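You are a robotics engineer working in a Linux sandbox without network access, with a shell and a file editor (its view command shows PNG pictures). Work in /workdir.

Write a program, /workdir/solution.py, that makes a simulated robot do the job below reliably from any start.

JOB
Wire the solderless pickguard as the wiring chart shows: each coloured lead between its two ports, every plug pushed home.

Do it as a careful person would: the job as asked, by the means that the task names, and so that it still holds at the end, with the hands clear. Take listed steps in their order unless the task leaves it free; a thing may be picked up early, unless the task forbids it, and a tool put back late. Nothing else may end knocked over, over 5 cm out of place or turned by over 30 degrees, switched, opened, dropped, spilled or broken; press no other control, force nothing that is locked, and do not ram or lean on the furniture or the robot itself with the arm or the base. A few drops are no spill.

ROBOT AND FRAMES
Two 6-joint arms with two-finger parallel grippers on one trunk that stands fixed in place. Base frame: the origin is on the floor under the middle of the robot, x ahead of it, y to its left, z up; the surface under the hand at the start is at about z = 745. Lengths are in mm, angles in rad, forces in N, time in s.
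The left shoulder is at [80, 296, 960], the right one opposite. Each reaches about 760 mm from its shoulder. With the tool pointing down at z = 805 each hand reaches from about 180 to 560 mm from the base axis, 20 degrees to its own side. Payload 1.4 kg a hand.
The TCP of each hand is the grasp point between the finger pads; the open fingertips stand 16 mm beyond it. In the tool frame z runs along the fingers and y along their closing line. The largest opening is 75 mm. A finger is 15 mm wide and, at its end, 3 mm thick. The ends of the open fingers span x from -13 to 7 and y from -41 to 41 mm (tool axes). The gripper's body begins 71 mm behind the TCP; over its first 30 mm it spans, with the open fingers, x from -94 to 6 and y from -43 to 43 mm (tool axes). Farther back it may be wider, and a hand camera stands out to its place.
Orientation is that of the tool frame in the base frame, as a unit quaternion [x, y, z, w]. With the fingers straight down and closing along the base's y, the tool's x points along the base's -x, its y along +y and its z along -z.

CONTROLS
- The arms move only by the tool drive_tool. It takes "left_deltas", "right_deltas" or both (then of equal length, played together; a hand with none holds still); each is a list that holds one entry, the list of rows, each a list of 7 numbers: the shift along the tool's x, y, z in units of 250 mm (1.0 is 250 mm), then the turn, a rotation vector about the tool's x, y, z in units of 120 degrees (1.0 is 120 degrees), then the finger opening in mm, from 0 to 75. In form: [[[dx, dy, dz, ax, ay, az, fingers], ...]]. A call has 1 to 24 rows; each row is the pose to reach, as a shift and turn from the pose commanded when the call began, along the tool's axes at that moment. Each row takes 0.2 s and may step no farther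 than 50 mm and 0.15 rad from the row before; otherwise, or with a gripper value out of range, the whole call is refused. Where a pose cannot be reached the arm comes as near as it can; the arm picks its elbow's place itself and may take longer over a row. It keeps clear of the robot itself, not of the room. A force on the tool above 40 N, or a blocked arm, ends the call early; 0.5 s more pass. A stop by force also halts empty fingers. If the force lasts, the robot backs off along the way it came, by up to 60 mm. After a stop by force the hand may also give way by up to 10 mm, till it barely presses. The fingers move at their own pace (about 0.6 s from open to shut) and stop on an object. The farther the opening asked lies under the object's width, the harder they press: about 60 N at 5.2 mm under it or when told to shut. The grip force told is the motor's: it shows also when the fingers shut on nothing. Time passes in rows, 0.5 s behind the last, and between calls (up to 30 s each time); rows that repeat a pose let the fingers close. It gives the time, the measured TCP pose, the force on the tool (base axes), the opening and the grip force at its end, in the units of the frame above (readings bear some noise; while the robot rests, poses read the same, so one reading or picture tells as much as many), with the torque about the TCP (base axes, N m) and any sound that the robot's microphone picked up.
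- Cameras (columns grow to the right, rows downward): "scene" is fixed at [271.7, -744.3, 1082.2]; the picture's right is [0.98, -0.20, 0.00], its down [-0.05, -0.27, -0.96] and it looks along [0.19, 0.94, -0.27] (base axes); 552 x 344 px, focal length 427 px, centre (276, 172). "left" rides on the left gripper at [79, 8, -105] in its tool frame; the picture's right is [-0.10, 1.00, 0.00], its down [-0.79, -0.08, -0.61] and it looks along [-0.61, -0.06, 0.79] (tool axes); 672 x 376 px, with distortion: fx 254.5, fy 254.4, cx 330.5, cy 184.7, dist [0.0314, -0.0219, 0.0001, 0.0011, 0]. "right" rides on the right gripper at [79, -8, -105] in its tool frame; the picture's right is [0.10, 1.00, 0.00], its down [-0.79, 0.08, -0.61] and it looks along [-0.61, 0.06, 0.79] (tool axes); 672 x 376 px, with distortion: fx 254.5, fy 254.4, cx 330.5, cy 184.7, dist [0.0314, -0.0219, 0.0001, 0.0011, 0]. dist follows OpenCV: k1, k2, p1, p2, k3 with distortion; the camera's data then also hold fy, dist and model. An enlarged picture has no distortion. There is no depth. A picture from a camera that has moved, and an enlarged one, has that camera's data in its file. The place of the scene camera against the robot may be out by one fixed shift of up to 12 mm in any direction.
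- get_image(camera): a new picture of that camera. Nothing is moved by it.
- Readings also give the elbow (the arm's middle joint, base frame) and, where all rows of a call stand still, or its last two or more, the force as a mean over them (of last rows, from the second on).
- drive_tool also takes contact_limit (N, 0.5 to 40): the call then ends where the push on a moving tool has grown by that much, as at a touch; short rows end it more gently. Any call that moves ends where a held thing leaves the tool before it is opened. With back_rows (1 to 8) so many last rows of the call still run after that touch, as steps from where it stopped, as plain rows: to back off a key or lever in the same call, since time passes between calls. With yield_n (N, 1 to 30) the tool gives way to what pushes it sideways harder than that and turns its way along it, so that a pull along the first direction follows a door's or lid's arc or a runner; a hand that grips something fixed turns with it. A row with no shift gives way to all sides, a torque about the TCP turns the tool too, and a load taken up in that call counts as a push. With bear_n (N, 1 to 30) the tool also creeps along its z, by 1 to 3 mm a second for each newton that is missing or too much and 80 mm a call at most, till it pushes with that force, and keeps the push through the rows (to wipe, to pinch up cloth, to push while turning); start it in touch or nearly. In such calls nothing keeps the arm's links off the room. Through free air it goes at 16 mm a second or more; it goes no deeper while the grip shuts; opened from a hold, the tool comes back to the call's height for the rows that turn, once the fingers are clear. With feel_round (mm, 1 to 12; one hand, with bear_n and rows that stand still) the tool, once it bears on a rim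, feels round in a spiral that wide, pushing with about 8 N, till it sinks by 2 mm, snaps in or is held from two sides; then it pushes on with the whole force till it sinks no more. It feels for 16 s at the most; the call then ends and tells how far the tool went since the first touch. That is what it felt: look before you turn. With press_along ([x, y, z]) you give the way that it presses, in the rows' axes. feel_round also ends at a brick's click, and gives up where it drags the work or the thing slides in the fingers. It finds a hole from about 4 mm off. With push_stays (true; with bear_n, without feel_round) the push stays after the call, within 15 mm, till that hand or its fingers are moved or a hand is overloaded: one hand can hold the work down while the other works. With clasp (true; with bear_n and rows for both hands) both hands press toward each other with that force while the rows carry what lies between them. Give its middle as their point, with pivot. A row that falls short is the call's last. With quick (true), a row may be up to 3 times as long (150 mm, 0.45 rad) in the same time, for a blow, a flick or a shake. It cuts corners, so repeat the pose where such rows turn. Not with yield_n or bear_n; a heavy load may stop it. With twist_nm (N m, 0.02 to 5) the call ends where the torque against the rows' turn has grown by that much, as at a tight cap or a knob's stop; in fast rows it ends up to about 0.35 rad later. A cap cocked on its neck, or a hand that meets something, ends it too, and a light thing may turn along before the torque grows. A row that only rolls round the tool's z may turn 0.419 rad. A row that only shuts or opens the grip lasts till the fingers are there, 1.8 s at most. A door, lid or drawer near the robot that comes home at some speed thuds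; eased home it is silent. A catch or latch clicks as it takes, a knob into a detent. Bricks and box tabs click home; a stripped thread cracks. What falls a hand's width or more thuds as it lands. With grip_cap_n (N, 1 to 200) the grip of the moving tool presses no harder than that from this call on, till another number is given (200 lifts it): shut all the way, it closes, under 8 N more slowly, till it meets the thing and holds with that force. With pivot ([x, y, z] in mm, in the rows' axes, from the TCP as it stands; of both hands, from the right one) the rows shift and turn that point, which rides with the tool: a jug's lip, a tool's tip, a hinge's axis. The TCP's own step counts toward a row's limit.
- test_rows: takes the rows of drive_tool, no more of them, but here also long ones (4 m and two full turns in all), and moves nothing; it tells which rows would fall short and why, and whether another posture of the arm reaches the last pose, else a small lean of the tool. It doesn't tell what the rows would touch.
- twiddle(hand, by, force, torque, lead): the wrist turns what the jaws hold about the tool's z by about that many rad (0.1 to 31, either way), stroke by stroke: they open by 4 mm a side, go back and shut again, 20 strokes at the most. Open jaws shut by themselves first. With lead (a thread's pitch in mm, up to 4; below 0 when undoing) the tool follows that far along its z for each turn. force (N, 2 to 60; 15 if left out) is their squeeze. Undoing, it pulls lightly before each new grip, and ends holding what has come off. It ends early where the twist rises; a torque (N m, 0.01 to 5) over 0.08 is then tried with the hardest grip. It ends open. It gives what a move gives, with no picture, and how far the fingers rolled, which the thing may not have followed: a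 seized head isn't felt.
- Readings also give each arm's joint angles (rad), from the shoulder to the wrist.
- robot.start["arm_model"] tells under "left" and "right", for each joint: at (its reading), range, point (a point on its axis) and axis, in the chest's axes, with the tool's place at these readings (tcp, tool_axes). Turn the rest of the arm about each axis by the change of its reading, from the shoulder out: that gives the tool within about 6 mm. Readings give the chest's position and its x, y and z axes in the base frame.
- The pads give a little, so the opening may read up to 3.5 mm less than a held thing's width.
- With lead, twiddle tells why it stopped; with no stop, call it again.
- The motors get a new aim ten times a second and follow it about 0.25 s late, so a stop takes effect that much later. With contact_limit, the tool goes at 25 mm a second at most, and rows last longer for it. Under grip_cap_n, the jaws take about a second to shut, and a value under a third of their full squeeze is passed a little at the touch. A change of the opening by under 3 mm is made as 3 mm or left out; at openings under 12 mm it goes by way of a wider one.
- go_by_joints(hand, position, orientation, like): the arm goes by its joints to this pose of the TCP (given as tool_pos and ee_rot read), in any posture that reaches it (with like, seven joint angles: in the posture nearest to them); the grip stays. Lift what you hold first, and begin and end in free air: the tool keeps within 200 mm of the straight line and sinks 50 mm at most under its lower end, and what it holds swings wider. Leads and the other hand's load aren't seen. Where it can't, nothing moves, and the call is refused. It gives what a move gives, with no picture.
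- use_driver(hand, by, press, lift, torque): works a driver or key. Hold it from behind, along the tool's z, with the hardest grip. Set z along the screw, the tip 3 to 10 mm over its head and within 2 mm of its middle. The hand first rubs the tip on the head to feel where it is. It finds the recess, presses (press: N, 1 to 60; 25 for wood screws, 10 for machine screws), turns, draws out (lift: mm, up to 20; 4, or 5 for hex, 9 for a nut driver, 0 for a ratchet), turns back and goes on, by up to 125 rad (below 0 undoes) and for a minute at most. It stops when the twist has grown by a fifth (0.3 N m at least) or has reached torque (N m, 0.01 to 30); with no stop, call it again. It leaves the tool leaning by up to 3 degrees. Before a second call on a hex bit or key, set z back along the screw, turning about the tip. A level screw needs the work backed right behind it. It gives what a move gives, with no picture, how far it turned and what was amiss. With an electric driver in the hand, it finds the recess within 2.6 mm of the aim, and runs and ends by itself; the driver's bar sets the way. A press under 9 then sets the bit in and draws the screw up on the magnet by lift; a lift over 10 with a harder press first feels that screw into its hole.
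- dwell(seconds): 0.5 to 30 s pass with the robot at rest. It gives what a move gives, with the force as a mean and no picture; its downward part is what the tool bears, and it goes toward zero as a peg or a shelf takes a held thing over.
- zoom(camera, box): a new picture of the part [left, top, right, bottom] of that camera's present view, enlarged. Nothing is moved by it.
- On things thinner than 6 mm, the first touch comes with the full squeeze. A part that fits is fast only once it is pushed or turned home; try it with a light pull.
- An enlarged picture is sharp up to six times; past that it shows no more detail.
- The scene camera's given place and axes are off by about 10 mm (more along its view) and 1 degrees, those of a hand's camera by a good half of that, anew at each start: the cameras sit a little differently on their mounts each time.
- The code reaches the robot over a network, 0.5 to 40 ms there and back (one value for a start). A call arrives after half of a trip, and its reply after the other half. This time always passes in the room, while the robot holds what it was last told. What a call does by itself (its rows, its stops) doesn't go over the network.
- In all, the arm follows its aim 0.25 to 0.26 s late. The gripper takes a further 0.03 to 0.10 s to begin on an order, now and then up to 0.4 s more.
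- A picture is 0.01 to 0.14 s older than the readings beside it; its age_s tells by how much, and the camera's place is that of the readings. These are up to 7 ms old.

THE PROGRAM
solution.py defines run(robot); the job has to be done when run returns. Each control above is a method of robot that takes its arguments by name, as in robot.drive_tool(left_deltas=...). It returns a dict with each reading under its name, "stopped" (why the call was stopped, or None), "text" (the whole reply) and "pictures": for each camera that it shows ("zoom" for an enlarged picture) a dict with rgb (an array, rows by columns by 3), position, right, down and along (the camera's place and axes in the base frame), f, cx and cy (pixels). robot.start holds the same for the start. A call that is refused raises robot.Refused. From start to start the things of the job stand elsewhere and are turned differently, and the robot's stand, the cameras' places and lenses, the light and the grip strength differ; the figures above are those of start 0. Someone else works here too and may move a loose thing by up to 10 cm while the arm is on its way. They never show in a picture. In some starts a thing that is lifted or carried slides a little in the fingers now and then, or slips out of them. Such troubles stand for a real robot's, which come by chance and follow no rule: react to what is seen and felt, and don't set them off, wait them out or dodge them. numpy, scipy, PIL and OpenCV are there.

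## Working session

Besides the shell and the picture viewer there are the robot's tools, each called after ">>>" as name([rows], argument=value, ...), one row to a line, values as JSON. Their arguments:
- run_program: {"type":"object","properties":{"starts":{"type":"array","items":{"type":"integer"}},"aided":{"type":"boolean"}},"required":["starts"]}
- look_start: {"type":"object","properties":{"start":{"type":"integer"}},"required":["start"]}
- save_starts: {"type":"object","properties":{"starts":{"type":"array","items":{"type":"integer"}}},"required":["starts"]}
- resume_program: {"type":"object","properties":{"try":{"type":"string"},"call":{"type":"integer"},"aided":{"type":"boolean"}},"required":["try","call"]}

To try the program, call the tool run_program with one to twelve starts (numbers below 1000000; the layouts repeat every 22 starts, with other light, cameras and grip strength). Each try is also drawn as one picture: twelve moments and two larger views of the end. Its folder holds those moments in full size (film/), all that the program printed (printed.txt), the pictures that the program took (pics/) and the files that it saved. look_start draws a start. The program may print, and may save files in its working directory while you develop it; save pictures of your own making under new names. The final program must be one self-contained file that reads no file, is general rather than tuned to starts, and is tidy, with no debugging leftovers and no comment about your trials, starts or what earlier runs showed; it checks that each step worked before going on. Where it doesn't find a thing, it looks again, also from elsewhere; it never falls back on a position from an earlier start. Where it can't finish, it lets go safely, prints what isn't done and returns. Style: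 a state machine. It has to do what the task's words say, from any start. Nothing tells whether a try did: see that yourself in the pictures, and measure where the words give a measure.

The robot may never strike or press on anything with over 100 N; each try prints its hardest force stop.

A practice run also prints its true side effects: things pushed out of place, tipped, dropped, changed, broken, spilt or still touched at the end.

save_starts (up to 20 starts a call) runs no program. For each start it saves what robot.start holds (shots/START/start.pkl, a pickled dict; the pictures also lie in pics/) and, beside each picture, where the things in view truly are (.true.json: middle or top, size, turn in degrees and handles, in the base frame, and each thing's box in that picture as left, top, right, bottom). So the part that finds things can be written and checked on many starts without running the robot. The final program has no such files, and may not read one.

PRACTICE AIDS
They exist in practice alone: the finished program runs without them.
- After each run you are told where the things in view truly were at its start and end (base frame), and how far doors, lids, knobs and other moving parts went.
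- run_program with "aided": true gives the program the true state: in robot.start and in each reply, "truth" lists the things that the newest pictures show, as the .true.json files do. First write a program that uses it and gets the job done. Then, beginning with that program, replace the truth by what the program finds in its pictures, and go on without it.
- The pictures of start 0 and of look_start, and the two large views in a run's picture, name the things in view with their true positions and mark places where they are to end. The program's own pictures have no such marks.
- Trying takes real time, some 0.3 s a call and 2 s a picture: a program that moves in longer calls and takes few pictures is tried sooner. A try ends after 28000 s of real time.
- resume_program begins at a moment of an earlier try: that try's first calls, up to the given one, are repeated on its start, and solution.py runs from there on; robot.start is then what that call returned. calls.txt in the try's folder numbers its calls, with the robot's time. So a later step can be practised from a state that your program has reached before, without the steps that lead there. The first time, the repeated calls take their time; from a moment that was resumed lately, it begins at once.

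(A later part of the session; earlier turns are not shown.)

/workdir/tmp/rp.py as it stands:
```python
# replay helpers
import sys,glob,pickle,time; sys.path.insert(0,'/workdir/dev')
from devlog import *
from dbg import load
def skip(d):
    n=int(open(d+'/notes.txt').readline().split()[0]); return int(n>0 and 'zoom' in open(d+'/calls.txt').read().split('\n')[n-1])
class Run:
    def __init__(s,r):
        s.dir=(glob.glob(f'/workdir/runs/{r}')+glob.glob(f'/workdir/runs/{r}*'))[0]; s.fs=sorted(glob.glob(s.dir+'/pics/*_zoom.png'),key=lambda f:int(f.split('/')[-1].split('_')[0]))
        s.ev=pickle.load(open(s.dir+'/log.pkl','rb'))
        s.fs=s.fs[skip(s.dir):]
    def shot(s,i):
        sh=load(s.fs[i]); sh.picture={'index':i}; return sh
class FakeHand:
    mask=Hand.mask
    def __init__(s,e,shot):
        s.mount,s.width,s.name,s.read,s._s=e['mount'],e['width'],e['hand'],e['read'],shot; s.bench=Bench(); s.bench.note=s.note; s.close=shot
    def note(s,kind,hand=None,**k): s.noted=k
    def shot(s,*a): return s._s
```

```bash
cd /workdir; cat dev/hand.py; cat dev/head.txt; cat tmp/devstub.py; cat dev/devlog.py
```

```text
from vision import *

# ---------------------------------------------------------------------------
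# One arm with its gripper and camera
# ---------------------------------------------------------------------------


class Trouble(Exception):
    """A step did not work."""


class Stopped(Trouble):
    """The robot ended a move early."""


class Missed(Trouble):
    """A plug did not go into its port."""


class OutOfReach(Trouble):
    """An arm fell short of a row; `row` tells of which."""

    def __init__(self, name, row):
        super().__init__(f"the {name} hand cannot reach where it is to go")
        self.row = row


def pointing(place, lean=0.0, yaw=0.0):
    """The tool frame with the fingers down, leaning away from the robot by `lean` degrees."""
    return shift(*place) @ turn("z", yaw) @ turn("y", 180 - lean)


def play(moves):
    """Play a row for each aim in `moves`, a list of aims for each hand."""
    lead = next(iter(moves))
    for first in range(0, len(moves[lead]), 24):
        parts = {hand: aims[first:first + 24] for hand, aims in moves.items()}
        reply = lead.robot.drive_tool(**{f"{hand.name}_deltas": [[hand.row(aim) for aim in part]] for hand, part in parts.items()})
        short = re.search(r"(left|right) hand out of reach\D*(\d+)(.*other arm)?", reply["text"])
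        for hand in lead.bench.hands:
            hand.take(reply)
        lead.bench.sounds += " ".join(re.findall(r"heard:.*", reply["text"]))
        for hand, part in parts.items():
            hand.aim = hand.read @ twist(hand.lag) if reply["stopped"] or short else part[-1]
        lead.bench.note('drive', lead, reply=reply)  # DEV
        if reply["stopped"] or short and short[3]:
            raise Stopped(reply["stopped"] or "the arms are in each other's way")
        if short:
            raise OutOfReach(short[1], first + int(short[2]) - 1)


def rows_through(moves, pace):
    """Fill in rows between the aims, as many for each hand."""
    rows = {hand: [] for hand in moves}
    for aims in zip(*moves.values()):
        starts = [rows[hand][-1] if rows[hand] else hand.aim for hand in moves]
        steps = np.array([untwist(inv(start) @ aim) for start, aim in zip(starts, aims)])
        n = int((np.linalg.norm(steps.reshape(-1, 2, 3), axis=2) / (pace, 0.11)).max()) + 1
        for hand, start, aim in zip(moves, starts, aims):
            rows[hand] += [blend(start, aim, (k + 1) / n) for k in range(n)]
    return rows


def go_together(moves, pace=25.0):
    """Take one hand or both through free air along poses. A piece of the way that is out of reach is cut."""
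    if any(strikes(pose) for poses in moves.values() for pose in poses):
        raise Trouble("a hand would strike the bench or the chart")
    rows = rows_through({hand: [hand.aim_for(pose) for pose in poses] for hand, poses in moves.items()}, pace)
    for cut in (2, 3, 4, 6, None):
        try:
            play(rows)
            break
        except OutOfReach as trouble:
            if all(np.linalg.norm((hand.aim - aims[-1])[:3, 3]) < 12 for hand, aims in rows.items()):
                break
            if cut is None:
                raise
            rows = rows_through({hand: aims[trouble.row + cut:] or aims[-1:] for hand, aims in rows.items()}, pace)
    for hand in moves:
        hand.note_lag(0.4)
        hand.creeps = 0


class Hand:
    """Frames are in the board's frame, except `read` and `aim`, which are the robot's own figures."""

    MAX_LAG = np.array([10, 10, 10, 0.05, 0.05, 0.05])
    NOISE = np.array([0.8, 0.8, 0.8, 0.0044, 0.0044, 0.0044])
    PLAY = np.array([0.01, 0.004, 0.004, 0.008, 0.018, 0.018])

    def __init__(self, robot, name, bench):
        self.robot, self.name, self.bench = robot, name, bench
        self.side = 1 if name == "left" else -1
        self.chain = Chain(robot.start["arm_model"][name], robot.start)
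        self.take(robot.start)
        self.aim, self.opening, self.lag, self.creeps = self.read.copy(), 75.0, np.zeros(6), 0
        self.given_mount = self.mount = inv(self.read) @ Shot(robot.start["pictures"][name]).read
        self.mount_share = 0.3
        self.fixes, self.fault_sizes, self.latest = [], np.zeros(30), (np.zeros(3), np.zeros(6))
        self.plug, self.hold, self.square, self.missed = None, None, False, False
        self.wide, self.close, self.white = None, None, None

    @property
    def other(self):
        return next(hand for hand in self.bench.hands if hand is not self)

    def take(self, reply):
        get = lambda key: reply[f"{self.name}_{key}"]
        self.read = frame(Rot.from_quat(get("ee_rot")).as_matrix(), get("tool_pos"))
        self.width, self.force = get("gripper_width"), np.array(get("wrist_force"))
        self.joints = np.array(get("joint angles"))[self.chain.used]

    # The readings are some millimetres and degrees out. Each fix by the camera tells by how much.
    # The arm's faults are estimated from all fixes, and what they leave unexplained holds near the last one.

    def error(self, read, q):
        at, rest = self.latest
        return twist(self.chain.faults(q) @ self.fault_sizes + rest * np.exp(-np.sum((read[:3, 3] - at) ** 2) / 70 ** 2))

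    def learn(self, pose, keep=True):
        at, faults = self.read[:3, 3].copy(), self.chain.faults(self.joints)
        error = untwist(inv(self.bench.base @ self.read) @ pose)
        if keep:
            self.fixes = [fix for fix in self.fixes if np.linalg.norm(fix[0] - at) > 12]
            self.fixes.append((at, faults / self.NOISE[:, None], error / self.NOISE))
            A, b = np.vstack([fix[1] for fix in self.fixes]), np.hstack([fix[2] for fix in self.fixes])
            weight = np.ones(len(b))
            for _ in range(3):
                self.fault_sizes = np.linalg.solve((A.T * weight) @ A + np.eye(A.shape[1]), (A.T * weight) @ b)
                weight = 1 / (1 + ((A @ self.fault_sizes - b) / 3) ** 2)
        self.latest = at, error - faults @ self.fault_sizes

    @property
    def pose(self):
        return self.bench.base @ self.read @ self.error(self.read, self.joints)

    def reading_for(self, pose):
        read = plain = inv(self.bench.base) @ pose
        for _ in range(2):
            read = plain @ inv(self.error(read, self.chain.solve(read).clip(self.chain.low, self.chain.high)))
        return read

    def room(self, pose):
        return -1 if strikes(pose) else self.chain.room(self.reading_for(pose))

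    def swing(self, start, goal, number=6, detour=0.0):
        """Poses from a start to a goal along which all joints turn evenly, but for a detour of so many rad at half way."""
        ends = [self.chain.inverse(self.reading_for(pose), self.joints) for pose in (start, goal)]
        path = np.linspace(*ends, number) + np.sin(np.linspace(0, np.pi, number))[:, None] * detour
        reads = [(self.chain.forward(q)[0], q) for q in path.clip(self.chain.low, self.chain.high)]
        return [self.bench.base @ read @ self.error(read, q) for read, q in reads]

    def body(self, pose, opening):
        """Balls that fill the gripper, the wrist's motors and the forearm: their middles and their radii."""
        _, points, axes = self.chain.links(self.chain.solve(inv(self.bench.base) @ pose))
        arm = np.vstack([np.linspace(points[2], points[3], 10), np.linspace(points[3], points[4] + 25 * self.side * axes[4], 4)])
        gripper = apply(pose, hand_points(opening))
        return np.vstack([gripper, apply(self.bench.base, arm)]), np.repeat((0, 36), (len(gripper), len(arm)))

    # Moving. The soft joints come to rest short of their aim, by `lag`.

    def aim_for(self, pose):
        return self.reading_for(pose) @ twist(self.lag)

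    def note_lag(self, gain):
        self.lag += gain * np.clip(untwist(inv(self.read) @ self.aim) - self.lag, -self.MAX_LAG, self.MAX_LAG)

    def row(self, aim):
        step = untwist(inv(self.aim) @ aim) / ([250] * 3 + [2 * np.pi / 3] * 3)
        return [*map(float, step), self.opening]

    def go(self, poses, opening=None, pace=25.0):
        self.opening = self.opening if opening is None else float(opening)
        go_together({self: poses}, pace)

    def settle(self):
        play({self: [self.aim] * 3})

    def grip(self, opening):
        self.opening = float(opening)
        self.settle()

    def upward(self, mm):
        """The shift that takes an aim up by so much."""
        return shift(*(self.read[:3, :3] @ self.pose[2, :3] * mm))

    def rise(self, mm, pace=2.0):
        play(rows_through({self: [self.upward(mm) @ self.aim]}, pace))

    def creep(self, pose, beyond=0.0):
        """Come down to a pose close by, and `beyond` it, with the play of each joint always taken up the same way."""
        aim = self.aim_for(pose)
        q = self.chain.inverse(aim, self.joints)
        J = self.chain.forward(q)[1]
        lift = np.linalg.lstsq(J, (0, 0, 6, 0, 0, 0), rcond=None)[0].clip(-0.05, 0.05)
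        back = lift + self.PLAY * (1, *np.sign(lift[1:4]), -np.sign(J[:3, 0] @ J[:3, 4]), 1)
        near = [aim @ inv(self.chain.forward(q)[0]) @ self.chain.forward(q + k * back)[0] for k in (1, 0.7, 0.45, 0.25, 0.1, 0)]
        down = [self.upward(-mm) @ aim for mm in np.linspace(0, beyond, int(np.ceil(beyond / 1.5)) + 1)[1:]]
        play({self: rows_through({self: near[:1]}, 8)[self] + near + down})
        if not beyond:
            self.creeps += 1
            self.note_lag(1 / min(self.creeps, 5))

    # Looking

    def shot(self, point=None, zoom=1.0):
        """A picture, enlarged about a point given in the tool's frame."""
        box = np.array([0, 0, 672, 376])
        if point is not None:
            seen, half = apply(inv(self.mount), point), np.array([336, 189]) / zoom
            middle = np.clip(seen[:2] / seen[2] * 254.5 + (330.5, 184.7), half, box[2:] - half)
            box = np.r_[middle - half, middle + half]
        picture = self.robot.zoom(camera=self.name, box=[int(v) for v in box])["pictures"]["zoom"]
        shot = Shot(picture)
        shot.picture = picture  # DEV
        return self.mask(shot)

    def mask(self, shot, margin=1.2):
        """Mark where the grippers hide the view; the margin is in mm at the fingertips."""
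        hulls = [apply(inv(self.mount), hull) for hull in hand_hulls(self.width)]
        beside = inv(self.pose @ self.mount) @ self.other.pose
        if np.linalg.norm(beside[:3, 3]) < 260:
            hulls += [hull for hull in (apply(beside, h) for h in hand_hulls(self.other.width)) if hull[:, 2].min() > 10]
        shot.covered = shot.silhouette(hulls, margin * shot.f / 145)
        return shot

    def calibrate(self):
        """Find the camera's place on the gripper from the look of the fingertips. Tells whether they showed well."""
        shot, edges, fits = self.shot((0, 0, 8), 2.2), finger_edges(self.width), []
        shot.covered[:] = 0
        for depth in range(-18, 19, 6):
            start = self.given_mount @ shift(0, 0, depth)
            start = slid(start, shot, Trace(shot, edges, start).best_shift(shot.f * 0.1), 140 - depth)
            fits.append(Fit([shot], lambda eye: edges, self.given_mount, doubt(np.eye(4), 10, 0.7), (6, 4, 3, 2, 2), start))
        best = max(fits, key=lambda fit: fit.good)
        self.bench.note('calibrate', self, fit=best)  # DEV
        if best.share > self.mount_share:
            self.mount, self.mount_share = best.camera, best.share
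        return best.share > 0.75

    def fit_board(self, prior, information, reach, step, variants):
        """The best fit of the board to the wide picture, searched within `reach` pixels of each variant of the prior."""
        starts = []
        for camera in (prior @ variant for variant in variants):
            trace = Trace(self.wide, self.bench.edges(camera[:3, 3]), camera)
            if len(trace) < 60:
                raise Trouble(f"the {self.name} camera does not face the board")
            score, pixels = trace.match(reach, step)
            starts.append((score, slid(camera, self.wide, pixels, np.median(trace.edges.point[:, 2]))))
        fits = [Fit([self.wide], self.bench.edges, prior, information, (7, 5, 4, 3, 2, 2), start)
                for _, start in sorted(starts, key=lambda item: -item[0])[:4]]
        return max(fits, key=lambda fit: fit.share)

    def sight_board(self):
        """Take a wide picture and fit the board to it, searching farther if it is not where it is expected."""
        self.wide, prior = self.shot(), self.pose @ self.mount
        fit = self.fit_board(prior, doubt(inv(self.mount), 4, 1.5), 8, 1, [np.eye(4)])
        if fit.share < 0.62:
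            variants = [shift(0, 0, depth) @ turn("z", roll) for depth in (-15, 0, 15) for roll in (-4, 0, 4)]
            fit = max(fit, self.fit_board(prior, doubt(inv(self.mount), 15, 4), 45, 3, variants), key=lambda fit: fit.share)
        return fit

    def fix(self, close=None, keep=True):
        """Find the tool's pose from a picture of the board; with `close`, also from an enlarged one about that point."""
        fit = self.sight_board()
        if fit.share < 0.48 or np.linalg.norm((fit.camera @ inv(self.mount) - self.pose)[:3, 3]) > 5:
            self.bench.note('again', self, fit=fit)  # DEV
            self.settle()
            fit = self.sight_board()
        prior = self.pose @ self.mount  # DEV
        if fit.share < 0.48:
            self.bench.note('lost', self, fit=fit)  # DEV
            raise Trouble(f"the {self.name} camera does not recognise the board")
        if close is not None:
            fit = self.look_closely(close, fit.camera)
        self.bench.note('fix', self, fit=fit, prior=prior, close=close)  # DEV
        self.learn(fit.camera @ inv(self.mount), keep)

    def look_closely(self, point, camera):
        """Enlarge the view about a point, and fit the board to that and to the wide picture."""
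        self.close = self.shot(point, 5.5)
        return Fit([self.wide, self.close], self.bench.edges, camera, doubt(inv(self.mount), 4, 1.5), (4, 3, 2, 2))
"""Wire the solderless pickguard as its chart shows.

The hand cameras find the board, and fix each hand's true pose against it. One hand draws a plug
from the rack and lifts the lead; the other catches the hanging plug. Both plugs are then lined up
by sight and pushed home, one after the other. At the end every plug is looked at once more.
"""
import sys; sys.path.insert(0,'/workdir/dev')
from devlog import *
def hook(kind,job,state):
    if kind=='trouble':
        scene(job,(0,0,200),1.0)
        if sum(job.setbacks.values())>=6: raise StopIteration
def run(robot): launch(robot,hook)
"""development logging"""
import machine
from machine import *
import pickle,time,traceback
np.set_printoptions(precision=2,suppress=True,linewidth=220)
class Spy:
    def __init__(s,robot): s.r=robot; s.start=robot.start; s.Refused=robot.Refused; s.n=0; s.z=-1; s.last=robot.start
    def __getattr__(s,k):
        f=getattr(s.r,k)
        def g(**kw):
            r=f(**kw); s.n+=1; s.lastany=r; s.last=r if 't' in r else s.last
            if k=='zoom': s.z+=1; r['pictures']['zoom']['index']=s.z
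            return r
        return g
def snapshot(job):
    hs=[{k:(job.bench.plugs.index(v) if k=='plug' and v else v) for k,v in vars(h).items() if k not in('robot','bench','wide','close')} for h in job.hands]
    return dict(hands=hs,base=job.bench.base,plugs=[dict(vars(p)) for p in job.bench.plugs],pivot=job.pivot,colour=job.colour,targets={h.name:t for h,t in job.targets.items()},first=job.first and job.first.name,setbacks=job.setbacks.copy(),lean=job.planner and {(h.name,p):l for (h,p),l in job.planner.lean.items()})
def restore(job,s):
    b=job.bench; b.base=s['base']; b.plugs=[]
    for d in s['plugs']: p=Plug(d['colour'],d['facing'],'NECK'); vars(p).update(d); b.plugs.append(p)
    N={h.name:h for h in job.hands}
    for h,d in zip(job.hands,s['hands']):
        vars(h).update(d); h.chain.level=h.chain.links(h.chain.LEVEL); h.plug=None if d['plug'] is None else b.plugs[d['plug']]
    job.pivot,job.colour,job.setbacks=s['pivot'],s['colour'],s['setbacks']; job.targets={N[k]:v for k,v in s['targets'].items()}; job.first=N.get(s['first'])
    if s['lean']: job.planner=Planner(b); pass
class Log:
    def __init__(s,spy,hook=None): s.spy=spy; s.ev=[]; s.f=open('notes.txt','w'); s.hook=hook; s.snaps={}; s.t0=time.time(); s.say('start',time.strftime('%H:%M:%S')); s.c0=time.process_time()
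    def say(s,*a): print(f"{s.spy.n} t{s.spy.last['t']}",*a,file=s.f,flush=True)
    def __call__(s,kind,hand=None,**k):
        if kind in('state','trouble'):
            job=k['job']; s.snaps[s.spy.n]=pickle.dumps((snapshot(job),k['state'].name if kind=='state' else 'RECOVER'))
            if kind=='state': s.say('=====',k['state'].name,job.colour,list(job.targets.values()),'real %.0f cpu %.0f'%(time.time()-s.t0,time.process_time()-s.c0))
            else: s.say('!!!!! TROUBLE',k['trouble'])
            if s.hook: s.hook(kind,job,k.get('state'))
            return
        e=dict(kind=kind,n=s.spy.n); fit=k.pop('fit',None); plug=k.pop('plug',None)
        if hand is not None: e.update(hand=hand.name,mount=hand.mount,width=hand.width,read=hand.read,joints=hand.joints,pose=hand.pose,plugs=[(p.colour,p.facing,p.hole) for p in hand.bench.plugs])
        if fit is not None: e.update(camera=fit.camera,share=fit.share,count=fit.count,pics=[t.shot.picture.get('index') for t in getattr(fit,'traces',[])])
        if plug is not None: e['plug']=(plug.colour,plug.facing,plug.hole)
        h=hand.name[0] if hand else ''
        if kind=='drive':
            ex=[l for l in k['reply']['text'].split('\n') if not l.startswith(('left_','right_','chest','t:','left joints','right joints','stops so far'))]
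            if ex or k['reply']['stopped']: s.say(h,'drive',ex,k['reply']['stopped'],'F',hand.force,'w',hand.width)
            return
        e.update(k); s.ev.append(e)
        if kind=='fix':
            T=fit.camera@inv(hand.mount); P=k['prior']@inv(hand.mount)
            s.say(h,'  fix',T[:3,3],'jump',T[:3,3]-P[:3,3],'%.1f deg share %.2f'%(angle(T,P),fit.share),fit.count,e['pics'],'w',hand.width)
        elif 'frame' in k:
            F=k['frame']; s.say(h,'   ',kind,e.get('plug',''),F[:3,3],'up',np.degrees(F[:3,2][:2]),'yaw %.0f'%np.degrees(np.arctan2(F[1,0],F[0,0])),'share %.2f'%fit.share,fit.count,e['pics'],*(['merit %.2f'%k['merit'],'off %.0f deg'%angle(inv(fit.camera),k['expected']),(inv(fit.camera)-k['expected'])[:3,3]] if 'merit' in k else []))
        elif kind=='held': H=k['hold']; s.say(h,'    held',H[:3,3],'lean %.1f a %.1f t %.1f score %.2f'%(lean_of(H),k['a'],k['t'],k['sc']),k['pics'])
        elif fit is not None: s.say(h,kind,fit.camera[:3,3],'share %.2f'%fit.share,fit.count,e['pics'])
        else: s.say(h,'    ',kind,*[f'{a}={np.round(b,2) if isinstance(b,(float,np.ndarray)) else b}' for a,b in k.items() if a!='camera'])
    def save(s): pickle.dump(s.ev,open('log.pkl','wb')); pickle.dump(s.snaps,open('snaps.pkl','wb'))
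def launch(robot,hook=None,resume=None,body=None,state=None):
    """resume=(run folder prefix, call number as in notes.txt)"""
    import glob
    spy=Spy(robot); first=None
    if resume:
        snap,first=pickle.loads(pickle.load(open(glob.glob(f'/workdir/runs/{resume[0]}*')[0]+'/snaps.pkl','rb'))[resume[1]])
        spy.start=dict(pickle.load(open('/workdir/shots/0/start.pkl','rb'))); spy.n=resume[1]; spy.last=robot.start if 't' in robot.start else {'t':0}
    job=Job(spy); log=job.bench.note=Log(spy,hook)
    if resume: restore(job,snap); first=State[state or first]; job.calibrate=lambda: first
    try:
        if body: body(job)
        else: job.run()
    except StopIteration: pass
    finally: log.say('END real %.0f cpu %.0f'%(time.time()-log.t0,time.process_time()-log.c0)); log.save()
    return job
def overview(job,y=0,x=-60,z=150,hand=None):
    hand=hand or job.hands[int(job.planner.leftward((x,y,0))<0)]
    travel(hand,pointing((x,y,z),20),75); s=hand.shot((20,0,90),2); job.bench.note('OVERVIEW',hand,pics=[s.picture['index']])
def scene(job,p,zoom=3):
    c=job.robot.start['pictures']['scene']; bench=job.bench
    d=apply(inv(bench.base),p)-c['position'];u=c['cx']+c['f']*d@c['right']/(d@c['along']);v=c['cy']+c['f']*d@c['down']/(d@c['along']);w,h=276/zoom,172/zoom
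    u=np.clip(u,w,552-w);v=np.clip(v,h,344-h)
    r=job.robot.zoom(camera='scene',box=[int(u-w),int(v-h),int(u+w),int(v+h)]); bench.note.say('SCENE',r['pictures']['zoom']['index']); return r
```

```bash
cd /workdir/tmp; cat s.sh; ./s.sh 039_start225 285 365 220
```

```text
# s.sh run_start from to : notes between call numbers
awk -v a=$2 -v b=$3 '$1>=a && $1<=b' /workdir/runs/$1/notes.txt | grep -v "drive \[.stops so far[^,]*,[^,]*\] None" | cut -c1-${4:-190}
285 t380.1 r drive ['heard: snap'] None F [-1.5 -0.7  7.8] w 10.8
287 t382.1 r      push depth=19.0 force=21.8 snapped=True
290 t383.0 r   fix [  20.65 -133.88   77.07] jump [ 0.42 -0.22  1.13] 0.1 deg share 0.89 1046 [120, 121] w 10.8
290 t383.0 r     held [ 2.13  0.   20.52] lean 10.1 a -0.1 t -1.0 score 2.92 [121]
290 t383.0 r      sunk nose=[ 0.75  0.07 -7.56] F=[-0.3  0.7 12.2]
292 t385.8 ===== CHOOSE black ['VOLUME TONE', 'JACK 9V'] real 606 cpu 41
292 t385.8 ===== TAKE purple ['VOLUME TONE', 'JACK SIG'] real 606 cpu 41
294 t388.2 r   fix [ -81.56 -319.92  138.8 ] jump [ 0.15 -0.09  0.08] 0.1 deg share 0.88 1223 [122] w 23.8
297 t389.6 r   fix [ -81.71 -316.72   54.77] jump [-0.02  0.29  0.23] 0.2 deg share 0.82 711 [123, 124] w 23.8
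297 t389.6 r     standing ('purple', 1, 'rack -80 -319') [ -80.3  -319.06   14.  ] up [0.77 0.24] yaw 0 share 0.88 179 [124]
299 t392.0 r   fix [ -82.31 -317.4    35.25] jump [0.34 1.25 0.3 ] 0.3 deg share 0.81 444 [125] w 23.8
303 t394.8 r   fix [ -81.98 -317.8    44.28] jump [-0.57 -0.06 -0.37] 0.2 deg share 0.76 549 [126, 127] w 10.8
303 t394.8 r     held [ 1.45  0.   19.27] lean 11.2 a -1.7 t -1.0 score 3.25 [127]
303 t394.8 ===== LIFT purple ['VOLUME TONE', 'JACK SIG'] real 619 cpu 42
305 t400.7 ===== CATCH purple ['VOLUME TONE', 'JACK SIG'] real 626 cpu 42
308 t409.3 l     loose  [ 50.26 -12.09 447.67] up [-39.47  41.51] yaw -170 share 0.99 203 [128] merit 1.59 off 3 deg [ 1.21 -2.09 -0.81]
310 t415.9 l     loose  [ 49.59 -11.88 446.92] up [-39.52  41.44] yaw 176 share 0.96 197 [129] merit 1.44 off 1 deg [-0.42  0.24 -0.91]
312 t418.4 l     loose  [ 50.51 -11.17 446.43] up [-39.53  41.42] yaw 174 share 0.95 194 [130] merit 1.38 off 0 deg [ 1.08 -0.43 -0.49]
314 t421.1 l     held [ 4.24  0.   19.21] lean 24.8 a -0.6 t 1.0 score 3.28 [131]
314 t421.1 ===== LOWER purple ['VOLUME TONE', 'JACK SIG'] real 658 cpu 50
314 t421.1 r      glide k=0 of=1 detour=0.0 margin=18.0
317 t427.9 l   fix [ 19.52   6.11 156.34] jump [-0.25 -0.18  0.53] 0.1 deg share 0.86 835 [132] w 10.8
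318 t427.9 r   fix [  18.31 -110.36  149.22] jump [-0.23 -0.46  0.11] 0.2 deg share 0.90 1345 [133] w 10.8
320 t429.1 r   fix [  19.16 -104.98  101.46] jump [ 0.21 -0.07  0.2 ] 0.2 deg share 0.89 1203 [134] w 10.8
320 t429.1 ===== SEAT purple ['VOLUME TONE', 'JACK SIG'] real 675 cpu 51
320 t429.1 r      carry tilt=0 stops=0 of=0
322 t430.4 r   fix [  19.01 -106.23   92.19] jump [ 0.06 -0.24 -0.27] 0.2 deg share 0.88 1168 [135] w 10.8
325 t432.4 r   fix [  19.85 -105.96   87.94] jump [-0.2   0.87  0.16] 0.3 deg share 0.84 1236 [136, 137] w 10.8
325 t432.4 r     held [ 1.46  0.   19.34] lean 10.7 a 0.1 t -0.5 score 3.25 [137]
325 t432.4 r      line miss=[ 0.18 -0.15  4.59] F=[-0.9  0.7 -0.7]
326 t434.6 r      line miss=[ 1.36 -0.23  3.99]
327 t436.7 r      line miss=[ 0.32 -0.12  3.29]
329 t441.7 r drive ['heard: snap'] None F [-3.2 -1.  14.1] w 10.8
330 t442.6 r      push depth=19.0 force=21.2 snapped=True
333 t443.6 r   fix [  20.25 -106.27   75.57] jump [0.38 0.13 0.96] 0.2 deg share 0.86 1081 [138, 139] w 10.8
333 t443.6 r     held [ 1.6   0.   19.31] lean 11.7 a -0.0 t 1.0 score 2.65 [139]
333 t443.6 r      sunk nose=[ 0.18 -0.25 -7.8 ] F=[-1.2  0.2  9.9]
335 t446.4 ===== SEAT purple ['VOLUME TONE', 'JACK SIG'] real 706 cpu 51
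337 t449.3 l   fix [ 17.     9.92 121.22] jump [ 0.19  0.01 -0.44] 0.1 deg share 0.88 959 [140] w 10.8
337 t449.3 l      carry tilt=0 stops=0 of=0
339 t452.6 l   fix [-55.99 -39.17  95.23] jump [ 1.21  0.92 -0.28] 0.2 deg share 0.84 1470 [141] w 10.8
342 t454.6 l   fix [-58.27 -38.3   87.12] jump [-1.3  -1.22  0.08] 0.1 deg share 0.76 1589 [142, 143] w 10.8
342 t454.6 l     held [ 4.34  0.   19.35] lean 24.3 a 0.2 t -0.5 score 3.33 [143]
342 t454.6 l      line miss=[-0.96 -0.15  3.64] F=[ 1.2 -0.1  0.6]
343 t457.0 l      line miss=[0.8  0.09 2.23]
344 t459.1 l      line miss=[-0.25  0.95  1.36]
349 t467.1 l      push depth=25.0 force=25.1 snapped=False
350 t468.8 l drive ['heard: snap'] None F [-4.8  5.1 18.3] w 10.8
350 t468.8 l      rocked force=18.2 snapped=True
350 t468.8 l      push depth=25.0 force=18.2 snapped=True
353 t470.1 l   fix [-57.29 -38.08  76.25] jump [-0.38 -0.59  0.99] 0.2 deg share 0.78 1410 [144, 145] w 10.8
353 t470.1 l     held [ 4.27  0.   19.38] lean 23.8 a -0.0 t -0.5 score 2.32 [145]
353 t470.1 l      sunk nose=[-0.2  -0.17 -7.28] F=[-3.5  3.8  4.6]
355 t473.4 ===== CHOOSE purple ['VOLUME TONE', 'JACK SIG'] real 748 cpu 52
355 t473.4 ===== WALK purple ['VOLUME TONE', 'JACK SIG'] real 748 cpu 52
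358 t479.9 r   fix [-56.6  -38.37 140.84] jump [-0.32 -0.06  0.02] 0.1 deg share 0.86 1667 [146] w 23.8
361 t481.1 r   fix [-55.61 -38.68  97.83] jump [ 0.13 -0.12 -0.01] 0.1 deg share 0.81 1732 [147, 148] w 23.8
361 t481.1 r     standing ('purple', 1, 'VOLUME TONE') [-53.01 -38.1   57.35] up [-0.3  0. ] yaw -1 share 0.63 179 [148]
363 t483.5 r   fix [-54.11 -37.69  78.62] jump [ 0.09  0.07 -0.3 ] 0.1 deg share 0.84 1461 [149] w 23.8
365 t486.7 r drive ['heard: pop'] None F [-1.2 -0.4 -1. ] w 10.8
```

```bash
cd /workdir; grep -n -E "=====" runs/039_start225/notes.txt | tail -14; tail -75 runs/039_start225/notes.txt | cut -c1-200
```

```text
525:680 t922.5 ===== TAKE blue ['SELECTOR OUT', 'VOLUME IN'] real 1504 cpu 120
533:693 t933.6 ===== LIFT blue ['SELECTOR OUT', 'VOLUME IN'] real 1521 cpu 121
534:695 t939.4 ===== CATCH blue ['SELECTOR OUT', 'VOLUME IN'] real 1529 cpu 121
539:704 t961.9 ===== LOWER blue ['SELECTOR OUT', 'VOLUME IN'] real 1568 cpu 131
544:710 t970.9 ===== SEAT blue ['SELECTOR OUT', 'VOLUME IN'] real 1590 cpu 131
557:726 t990.9 ===== SEAT blue ['SELECTOR OUT', 'VOLUME IN'] real 1627 cpu 132
571:743 t1014.3 ===== CHOOSE blue ['SELECTOR OUT', 'VOLUME IN'] real 1677 cpu 133
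572:743 t1014.3 ===== CHECK None ['SELECTOR OUT', 'VOLUME IN'] real 1677 cpu 133
599:777 t1026.7 ===== CHOOSE None ['SELECTOR OUT', 'VOLUME IN'] real 1719 cpu 137
600:777 t1026.7 ===== PRESS blue ['SELECTOR OUT', 'VOLUME IN'] real 1719 cpu 137
606:791 t1040.1 ===== CHOOSE blue ['SELECTOR OUT', 'VOLUME IN'] real 1738 cpu 138
607:791 t1040.1 ===== CHECK None ['SELECTOR OUT', 'VOLUME IN'] real 1738 cpu 138
637:830 t1055.4 ===== CHOOSE None ['SELECTOR OUT', 'VOLUME IN'] real 1779 cpu 142
638:830 t1055.4 ===== FINISH None ['SELECTOR OUT', 'VOLUME IN'] real 1779 cpu 142
735 t1004.3 r      line miss=[ 0.61 -0.27  4.18]
736 t1008.4 r drive ['heard: snap'] None F [-1.3 -1.2  9.2] w 10.6
738 t1010.4 r      push depth=19.0 force=24.7 snapped=True
741 t1011.4 r   fix [-20.24 -24.42  77.67] jump [ 0.78 -0.4   0.88] 0.3 deg share 0.76 1413 [304, 305] w 10.6
741 t1011.4 r     held [ 4.05  0.   20.05] lean 12.4 a -0.0 t -1.0 score 3.18 [305]
741 t1011.4 r      sunk nose=[ 0.64 -0.24 -6.86] F=[-0.3 -0.8 12.3]
743 t1014.3 ===== CHOOSE blue ['SELECTOR OUT', 'VOLUME IN'] real 1677 cpu 133
743 t1014.3 ===== CHECK None ['SELECTOR OUT', 'VOLUME IN'] real 1677 cpu 133
745 t1015.8 r   fix [-75.67  39.88 170.32] jump [-0.03 -0.04 -0.04] 0.1 deg share 0.80 1709 [306] w 74.8
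747 t1016.7 r   fix [-74.32  39.44 169.69] jump [ 0.75 -1.05  0.01] 0.3 deg share 0.81 1714 [307] w 74.8
748 t1016.7 r     standing ('yellow', 1, 'SELECTOR M') [-37.    70.95  56.48] up [0.15 0.74] yaw 0 share 0.72 179 [308]
749 t1016.7 r     standing ('yellow', 1, 'MIDDLE') [19.97 32.09 55.73] up [ 0.09 -0.31] yaw 1 share 0.76 162 [309]
750 t1016.7 r     standing ('blue', 1, 'SELECTOR OUT') [-37.    14.92  56.94] up [-0.13 -0.05] yaw -0 share 0.73 179 [310]
751 t1016.7 r     standing ('blue', 1, 'VOLUME IN') [-20.   -24.57  58.59] up [-0.15 -5.71] yaw -0 share 0.80 179 [311]
752 t1016.7 r     standing ('white', 1, 'SELECTOR N') [-37.    98.86  56.54] up [0.1 1. ] yaw 0 share 0.50 179 [312]
753 t1016.7 r     standing ('white', 1, 'NECK') [19.4  89.95 57.34] up [ 0.13 -0.55] yaw 4 share 0.65 179 [313]
754 t1016.7 r     standing ('red', 1, 'SELECTOR B') [-37.01  42.98  56.72] up [-0.12  0.14] yaw 1 share 0.75 179 [314]
755 t1016.7 r     standing ('red', 1, 'BRIDGE') [ 19.98 -26.01  55.6 ] up [-0.01  0.04] yaw 1 share 0.74 39 [315]
757 t1019.5 r   fix [-74.62 -91.07 169.09] jump [ 0.04 -0.43 -0.2 ] 0.1 deg share 0.85 1774 [316] w 74.8
759 t1020.4 r   fix [-74.62 -91.13 169.11] jump [0.01 0.03 0.02] 0.0 deg share 0.85 1774 [317] w 74.8
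760 t1020.4 r     standing ('orange', 1, 'BASS') [-101.02 -123.19   55.7 ] up [ 0.13 -0.29] yaw 1 share 0.65 179 [318]
761 t1020.4 r     standing ('orange', 1, 'TREBLE OUT') [ -57.   -109.23   57.11] up [-0.01 -0.19] yaw 0 share 0.68 179 [319]
762 t1020.4 r     standing ('black', 1, 'BATTERY') [  63.68 -120.26   56.8 ] up [0.03 0.55] yaw -3 share 0.52 162 [320]
763 t1020.4 r     standing ('black', 1, 'JACK 9V') [  22.   -133.93   55.64] up [ 0.09 -0.3 ] yaw -0 share 0.70 179 [321]
764 t1020.4 r     standing ('green', 1, 'TREBLE IN') [-57.04 -80.99  56.81] up [-0.12  0.06] yaw 1 share 0.71 179 [322]
765 t1020.4 r     standing ('green', 1, 'VOLUME TONE') [-53.01 -37.91  57.23] up [0.   0.04] yaw 1 share 0.45 179 [323]
766 t1020.4 r     standing ('purple', 1, 'JACK SIG') [  21.98 -106.26   57.06] up [-0.07  0.06] yaw 1 share 0.85 179 [324]
767 t1020.4 r     standing ('purple', 1, 'VOLUME OUT') [-20.01 -51.93  56.82] up [-0.11 -0.17] yaw 0 share 0.58 179 [325]
769 t1022.8 r   fix [-23.73 -22.8  139.8 ] jump [ 0.42 -0.49  0.06] 0.1 deg share 0.82 1448 [326] w 23.9
772 t1024.0 r   fix [-21.37 -22.54  98.49] jump [-0.57  0.59  0.06] 0.2 deg share 0.77 1517 [327, 328] w 23.9
772 t1024.0 r     standing ('blue', 1, 'VOLUME IN') [-19.96 -25.14  58.57] up [-0.13 -2.98] yaw -3 share 0.40 179 [328]
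774 t1025.6 r   fix [ 18.85 -26.1  139.14] jump [0.14 0.17 0.42] 0.1 deg share 0.84 1149 [329] w 23.9
777 t1026.7 r   fix [ 18.11 -25.37  98.56] jump [ 0.21 -0.01 -0.14] 0.1 deg share 0.84 1233 [330, 331] w 23.9
777 t1026.7 r     standing ('red', 1, 'BRIDGE') [ 20.   -26.14  57.05] up [-0.24  0.03] yaw 0 share 0.59 179 [331]
777 t1026.7 ===== CHOOSE None ['SELECTOR OUT', 'VOLUME IN'] real 1719 cpu 137
777 t1026.7 ===== PRESS blue ['SELECTOR OUT', 'VOLUME IN'] real 1719 cpu 137
779 t1028.3 r   fix [-21.12 -26.03 139.9 ] jump [ 0.18 -1.09 -0.53] 0.3 deg share 0.83 1441 [332] w 23.9
782 t1029.3 r   fix [-22.74 -24.64  99.49] jump [-0.44  1.06  0.28] 0.2 deg share 0.78 1536 [333, 334] w 23.9
782 t1029.3 r     standing ('blue', 1, 'VOLUME IN') [-20.25 -24.79  60.79] up [ 0.08 -5.99] yaw 2 share 0.49 179 [334]
784 t1031.8 r   fix [-21.14 -24.51  80.96] jump [ 0.24 -0.02  0.01] 0.1 deg share 0.81 1330 [335] w 23.9
788 t1036.6 r      push depth=19.0 force=18.9 snapped=True
791 t1040.1 ===== CHOOSE blue ['SELECTOR OUT', 'VOLUME IN'] real 1738 cpu 138
791 t1040.1 ===== CHECK None ['SELECTOR OUT', 'VOLUME IN'] real 1738 cpu 138
793 t1041.6 r   fix [-76.2   40.15 169.67] jump [-0.1   0.02 -0.47] 0.1 deg share 0.81 1703 [336] w 75.0
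795 t1042.5 r   fix [-74.51  39.87 171.57] jump [ 0.76 -1.    0.23] 0.2 deg share 0.81 1723 [337] w 75.0
796 t1042.5 r     standing ('yellow', 1, 'SELECTOR M') [-37.    70.94  56.5 ] up [0.1  0.77] yaw 0 share 0.73 179 [338]
797 t1042.5 r     standing ('yellow', 1, 'MIDDLE') [19.93 32.14 55.77] up [ 0.1  -0.36] yaw 1 share 0.74 162 [339]
798 t1042.5 r     standing ('blue', 1, 'SELECTOR OUT') [-37.    14.88  56.87] up [-0.13  0.01] yaw 0 share 0.74 179 [340]
799 t1042.5 r     standing ('blue', 1, 'VOLUME IN') [-20.04 -24.53  58.99] up [ 0.13 -2.56] yaw 0 share 0.82 179 [341]
800 t1042.5 r     standing ('white', 1, 'SELECTOR N') [-37.    98.9   56.42] up [0.26 0.88] yaw 1 share 0.49 179 [342]
801 t1042.5 r     standing ('white', 1, 'NECK') [19.53 89.96 57.27] up [ 0.13 -0.36] yaw 4 share 0.63 179 [343]
802 t1042.5 r     standing ('red', 1, 'SELECTOR B') [-37.01  42.96  56.84] up [-0.15  0.09] yaw 1 share 0.74 179 [344]
803 t1042.5 r     standing ('red', 1, 'BRIDGE') [ 19.95 -25.99  55.64] up [-0.01  0.08] yaw 1 share 0.72 46 [345]
805 t1045.4 r   fix [-76.93 -91.95 168.98] jump [-0.27 -0.92 -0.15] 0.2 deg share 0.85 1775 [346] w 75.0
807 t1046.3 r   fix [-75.01 -90.87 170.46] jump [ 0.53 -0.23  0.57] 0.1 deg share 0.85 1766 [347] w 75.0
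808 t1046.3 r     standing ('orange', 1, 'BASS') [-101.02 -123.18   55.74] up [ 0.17 -0.38] yaw 1 share 0.67 179 [348]
809 t1046.3 r     standing ('orange', 1, 'TREBLE OUT') [ -57.   -109.25   57.13] up [-0.01 -0.14] yaw 0 share 0.69 179 [349]
810 t1046.3 r     standing ('black', 1, 'BATTERY') [  63.76 -120.29   56.8 ] up [0.06 0.77] yaw -2 share 0.56 179 [350]
811 t1046.3 r     standing ('black', 1, 'JACK 9V') [  21.98 -133.89   55.66] up [ 0.11 -0.41] yaw 1 share 0.69 179 [351]
812 t1046.3 r     standing ('green', 1, 'TREBLE IN') [-57.03 -80.98  56.81] up [-0.11  0.06] yaw 1 share 0.70 179 [352]
813 t1046.3 r     standing ('green', 1, 'VOLUME TONE') [-53.   -37.96  57.29] up [-0.1   1.61] yaw 0 share 0.32 179 [353]
814 t1046.3 r     standing ('purple', 1, 'JACK SIG') [  21.97 -106.25   56.93] up [-0.13  0.08] yaw 1 share 0.87 179 [354]
815 t1046.3 r     standing ('purple', 1, 'VOLUME OUT') [-20.04 -52.    56.88] up [-0.13 -0.11] yaw 1 share 0.63 179 [355]
817 t1048.7 r   fix [-20.91 -23.83 139.24] jump [ 0.18 -0.66  0.04] 0.2 deg share 0.82 1427 [356] w 23.9
820 t1049.8 r   fix [-21.51 -23.89  98.52] jump [-0.2   0.74  0.14] 0.2 deg share 0.76 1522 [357, 358] w 23.9
820 t1049.8 r     standing ('blue', 1, 'VOLUME IN') [-20.19 -24.45  56.15] up [ 0.05 -2.61] yaw 2 share 0.36 162 [358]
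822 t1051.4 r   fix [ 19.24 -25.51 139.92] jump [0.   0.14 0.13] 0.1 deg share 0.84 1137 [359] w 23.9
825 t1052.5 r   fix [ 20.63 -25.68  97.65] jump [0.11 0.32 0.05] 0.1 deg share 0.84 1203 [360, 361] w 23.9
825 t1052.5 r     standing ('red', 1, 'BRIDGE') [ 19.99 -26.09  57.17] up [-0.23 -0.08] yaw 0 share 0.53 179 [361]
827 t1054.3 r   fix [-54.74 -39.68 138.43] jump [ 0.28 -1.23 -0.52] 0.4 deg share 0.83 1558 [362] w 23.9
830 t1055.4 r   fix [-54.49 -37.39  98.98] jump [-0.26  1.02  0.11] 0.3 deg share 0.77 1624 [363, 364] w 23.9
830 t1055.4 r     standing ('green', 1, 'VOLUME TONE') [-53.02 -38.01  57.1 ] up [-0.3   0.03] yaw 1 share 0.66 179 [364]
830 t1055.4 ===== CHOOSE None ['SELECTOR OUT', 'VOLUME IN'] real 1779 cpu 142
830 t1055.4 ===== FINISH None ['SELECTOR OUT', 'VOLUME IN'] real 1779 cpu 142
834 t1062.4 END real 1783 cpu 142
```

```bash
cd /workdir/tmp; cat mo.py | head -60; RUN=039 GAMMA=.7 python mo.py 3 0.75 0 225:303,305,311,328,334,341,358,310,325
```

```text
# mo.py cols scale overlay(0/1) run:idx[,idx..] ...   crop centre option via env CROP=x0,y0,x1,y1
import os
from rp import *
cols=int(sys.argv[1]); sc=float(sys.argv[2]); ov=int(sys.argv[3]); ims=[]
crop=[int(v) for v in os.environ.get('CROP','0,0,672,378').split(',')]
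for a in sys.argv[4:]:
    r,ii=a.split(':'); R=Run(r if '_' in r else os.environ.get('RUN','024')+'_start'+r)
    for i in map(int,ii.split(',')):
        s=R.shot(i); k=sc*672/s.width; im=cv2.resize(s.rgb[:,:,::-1],(int(672*sc),int(378*sc)),interpolation=cv2.INTER_CUBIC if k>1 else cv2.INTER_AREA)
        g=float(os.environ.get('GAMMA',1)); im=(255*(im/255.)**g).astype(np.uint8)
        for e in R.ev if ov else []:
            if i in e.get('pics',[]) and 'camera' in e:
                fn={'standing':standing_plug,'loose':loose_plug}.get(e['kind'])
                if e['kind'] in('fix','lost') and ov>1:
                    b=Bench(); b.plugs=[Plug(*p) for p in e['plugs'] if p[2]]; fn=b.edges
                if fn:
                    t=Trace(s,fn(e['camera'][:3,3]),e['camera'])
                    for p in t.pixels[::2]: cv2.circle(im,tuple((p*k+(k-1)/2).round().astype(int)),1,(0,255,0) if e['kind'] in('fix','lost') else (255,0,255),-1)
        x0,y0,x1,y1=[int(v*sc) for v in crop]; im=im[y0:y1,x0:x1].copy()
        cv2.putText(im,f'{r[-7:]}:{i}',(5,18),0,.55,(0,255,255),2); ims.append(im)
while len(ims)%cols: ims.append(ims[0]*0)
cv2.imwrite('/workdir/tmp/m.png',np.vstack([np.hstack(ims[k:k+cols]) for k in range(0,len(ims),cols)]))
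```

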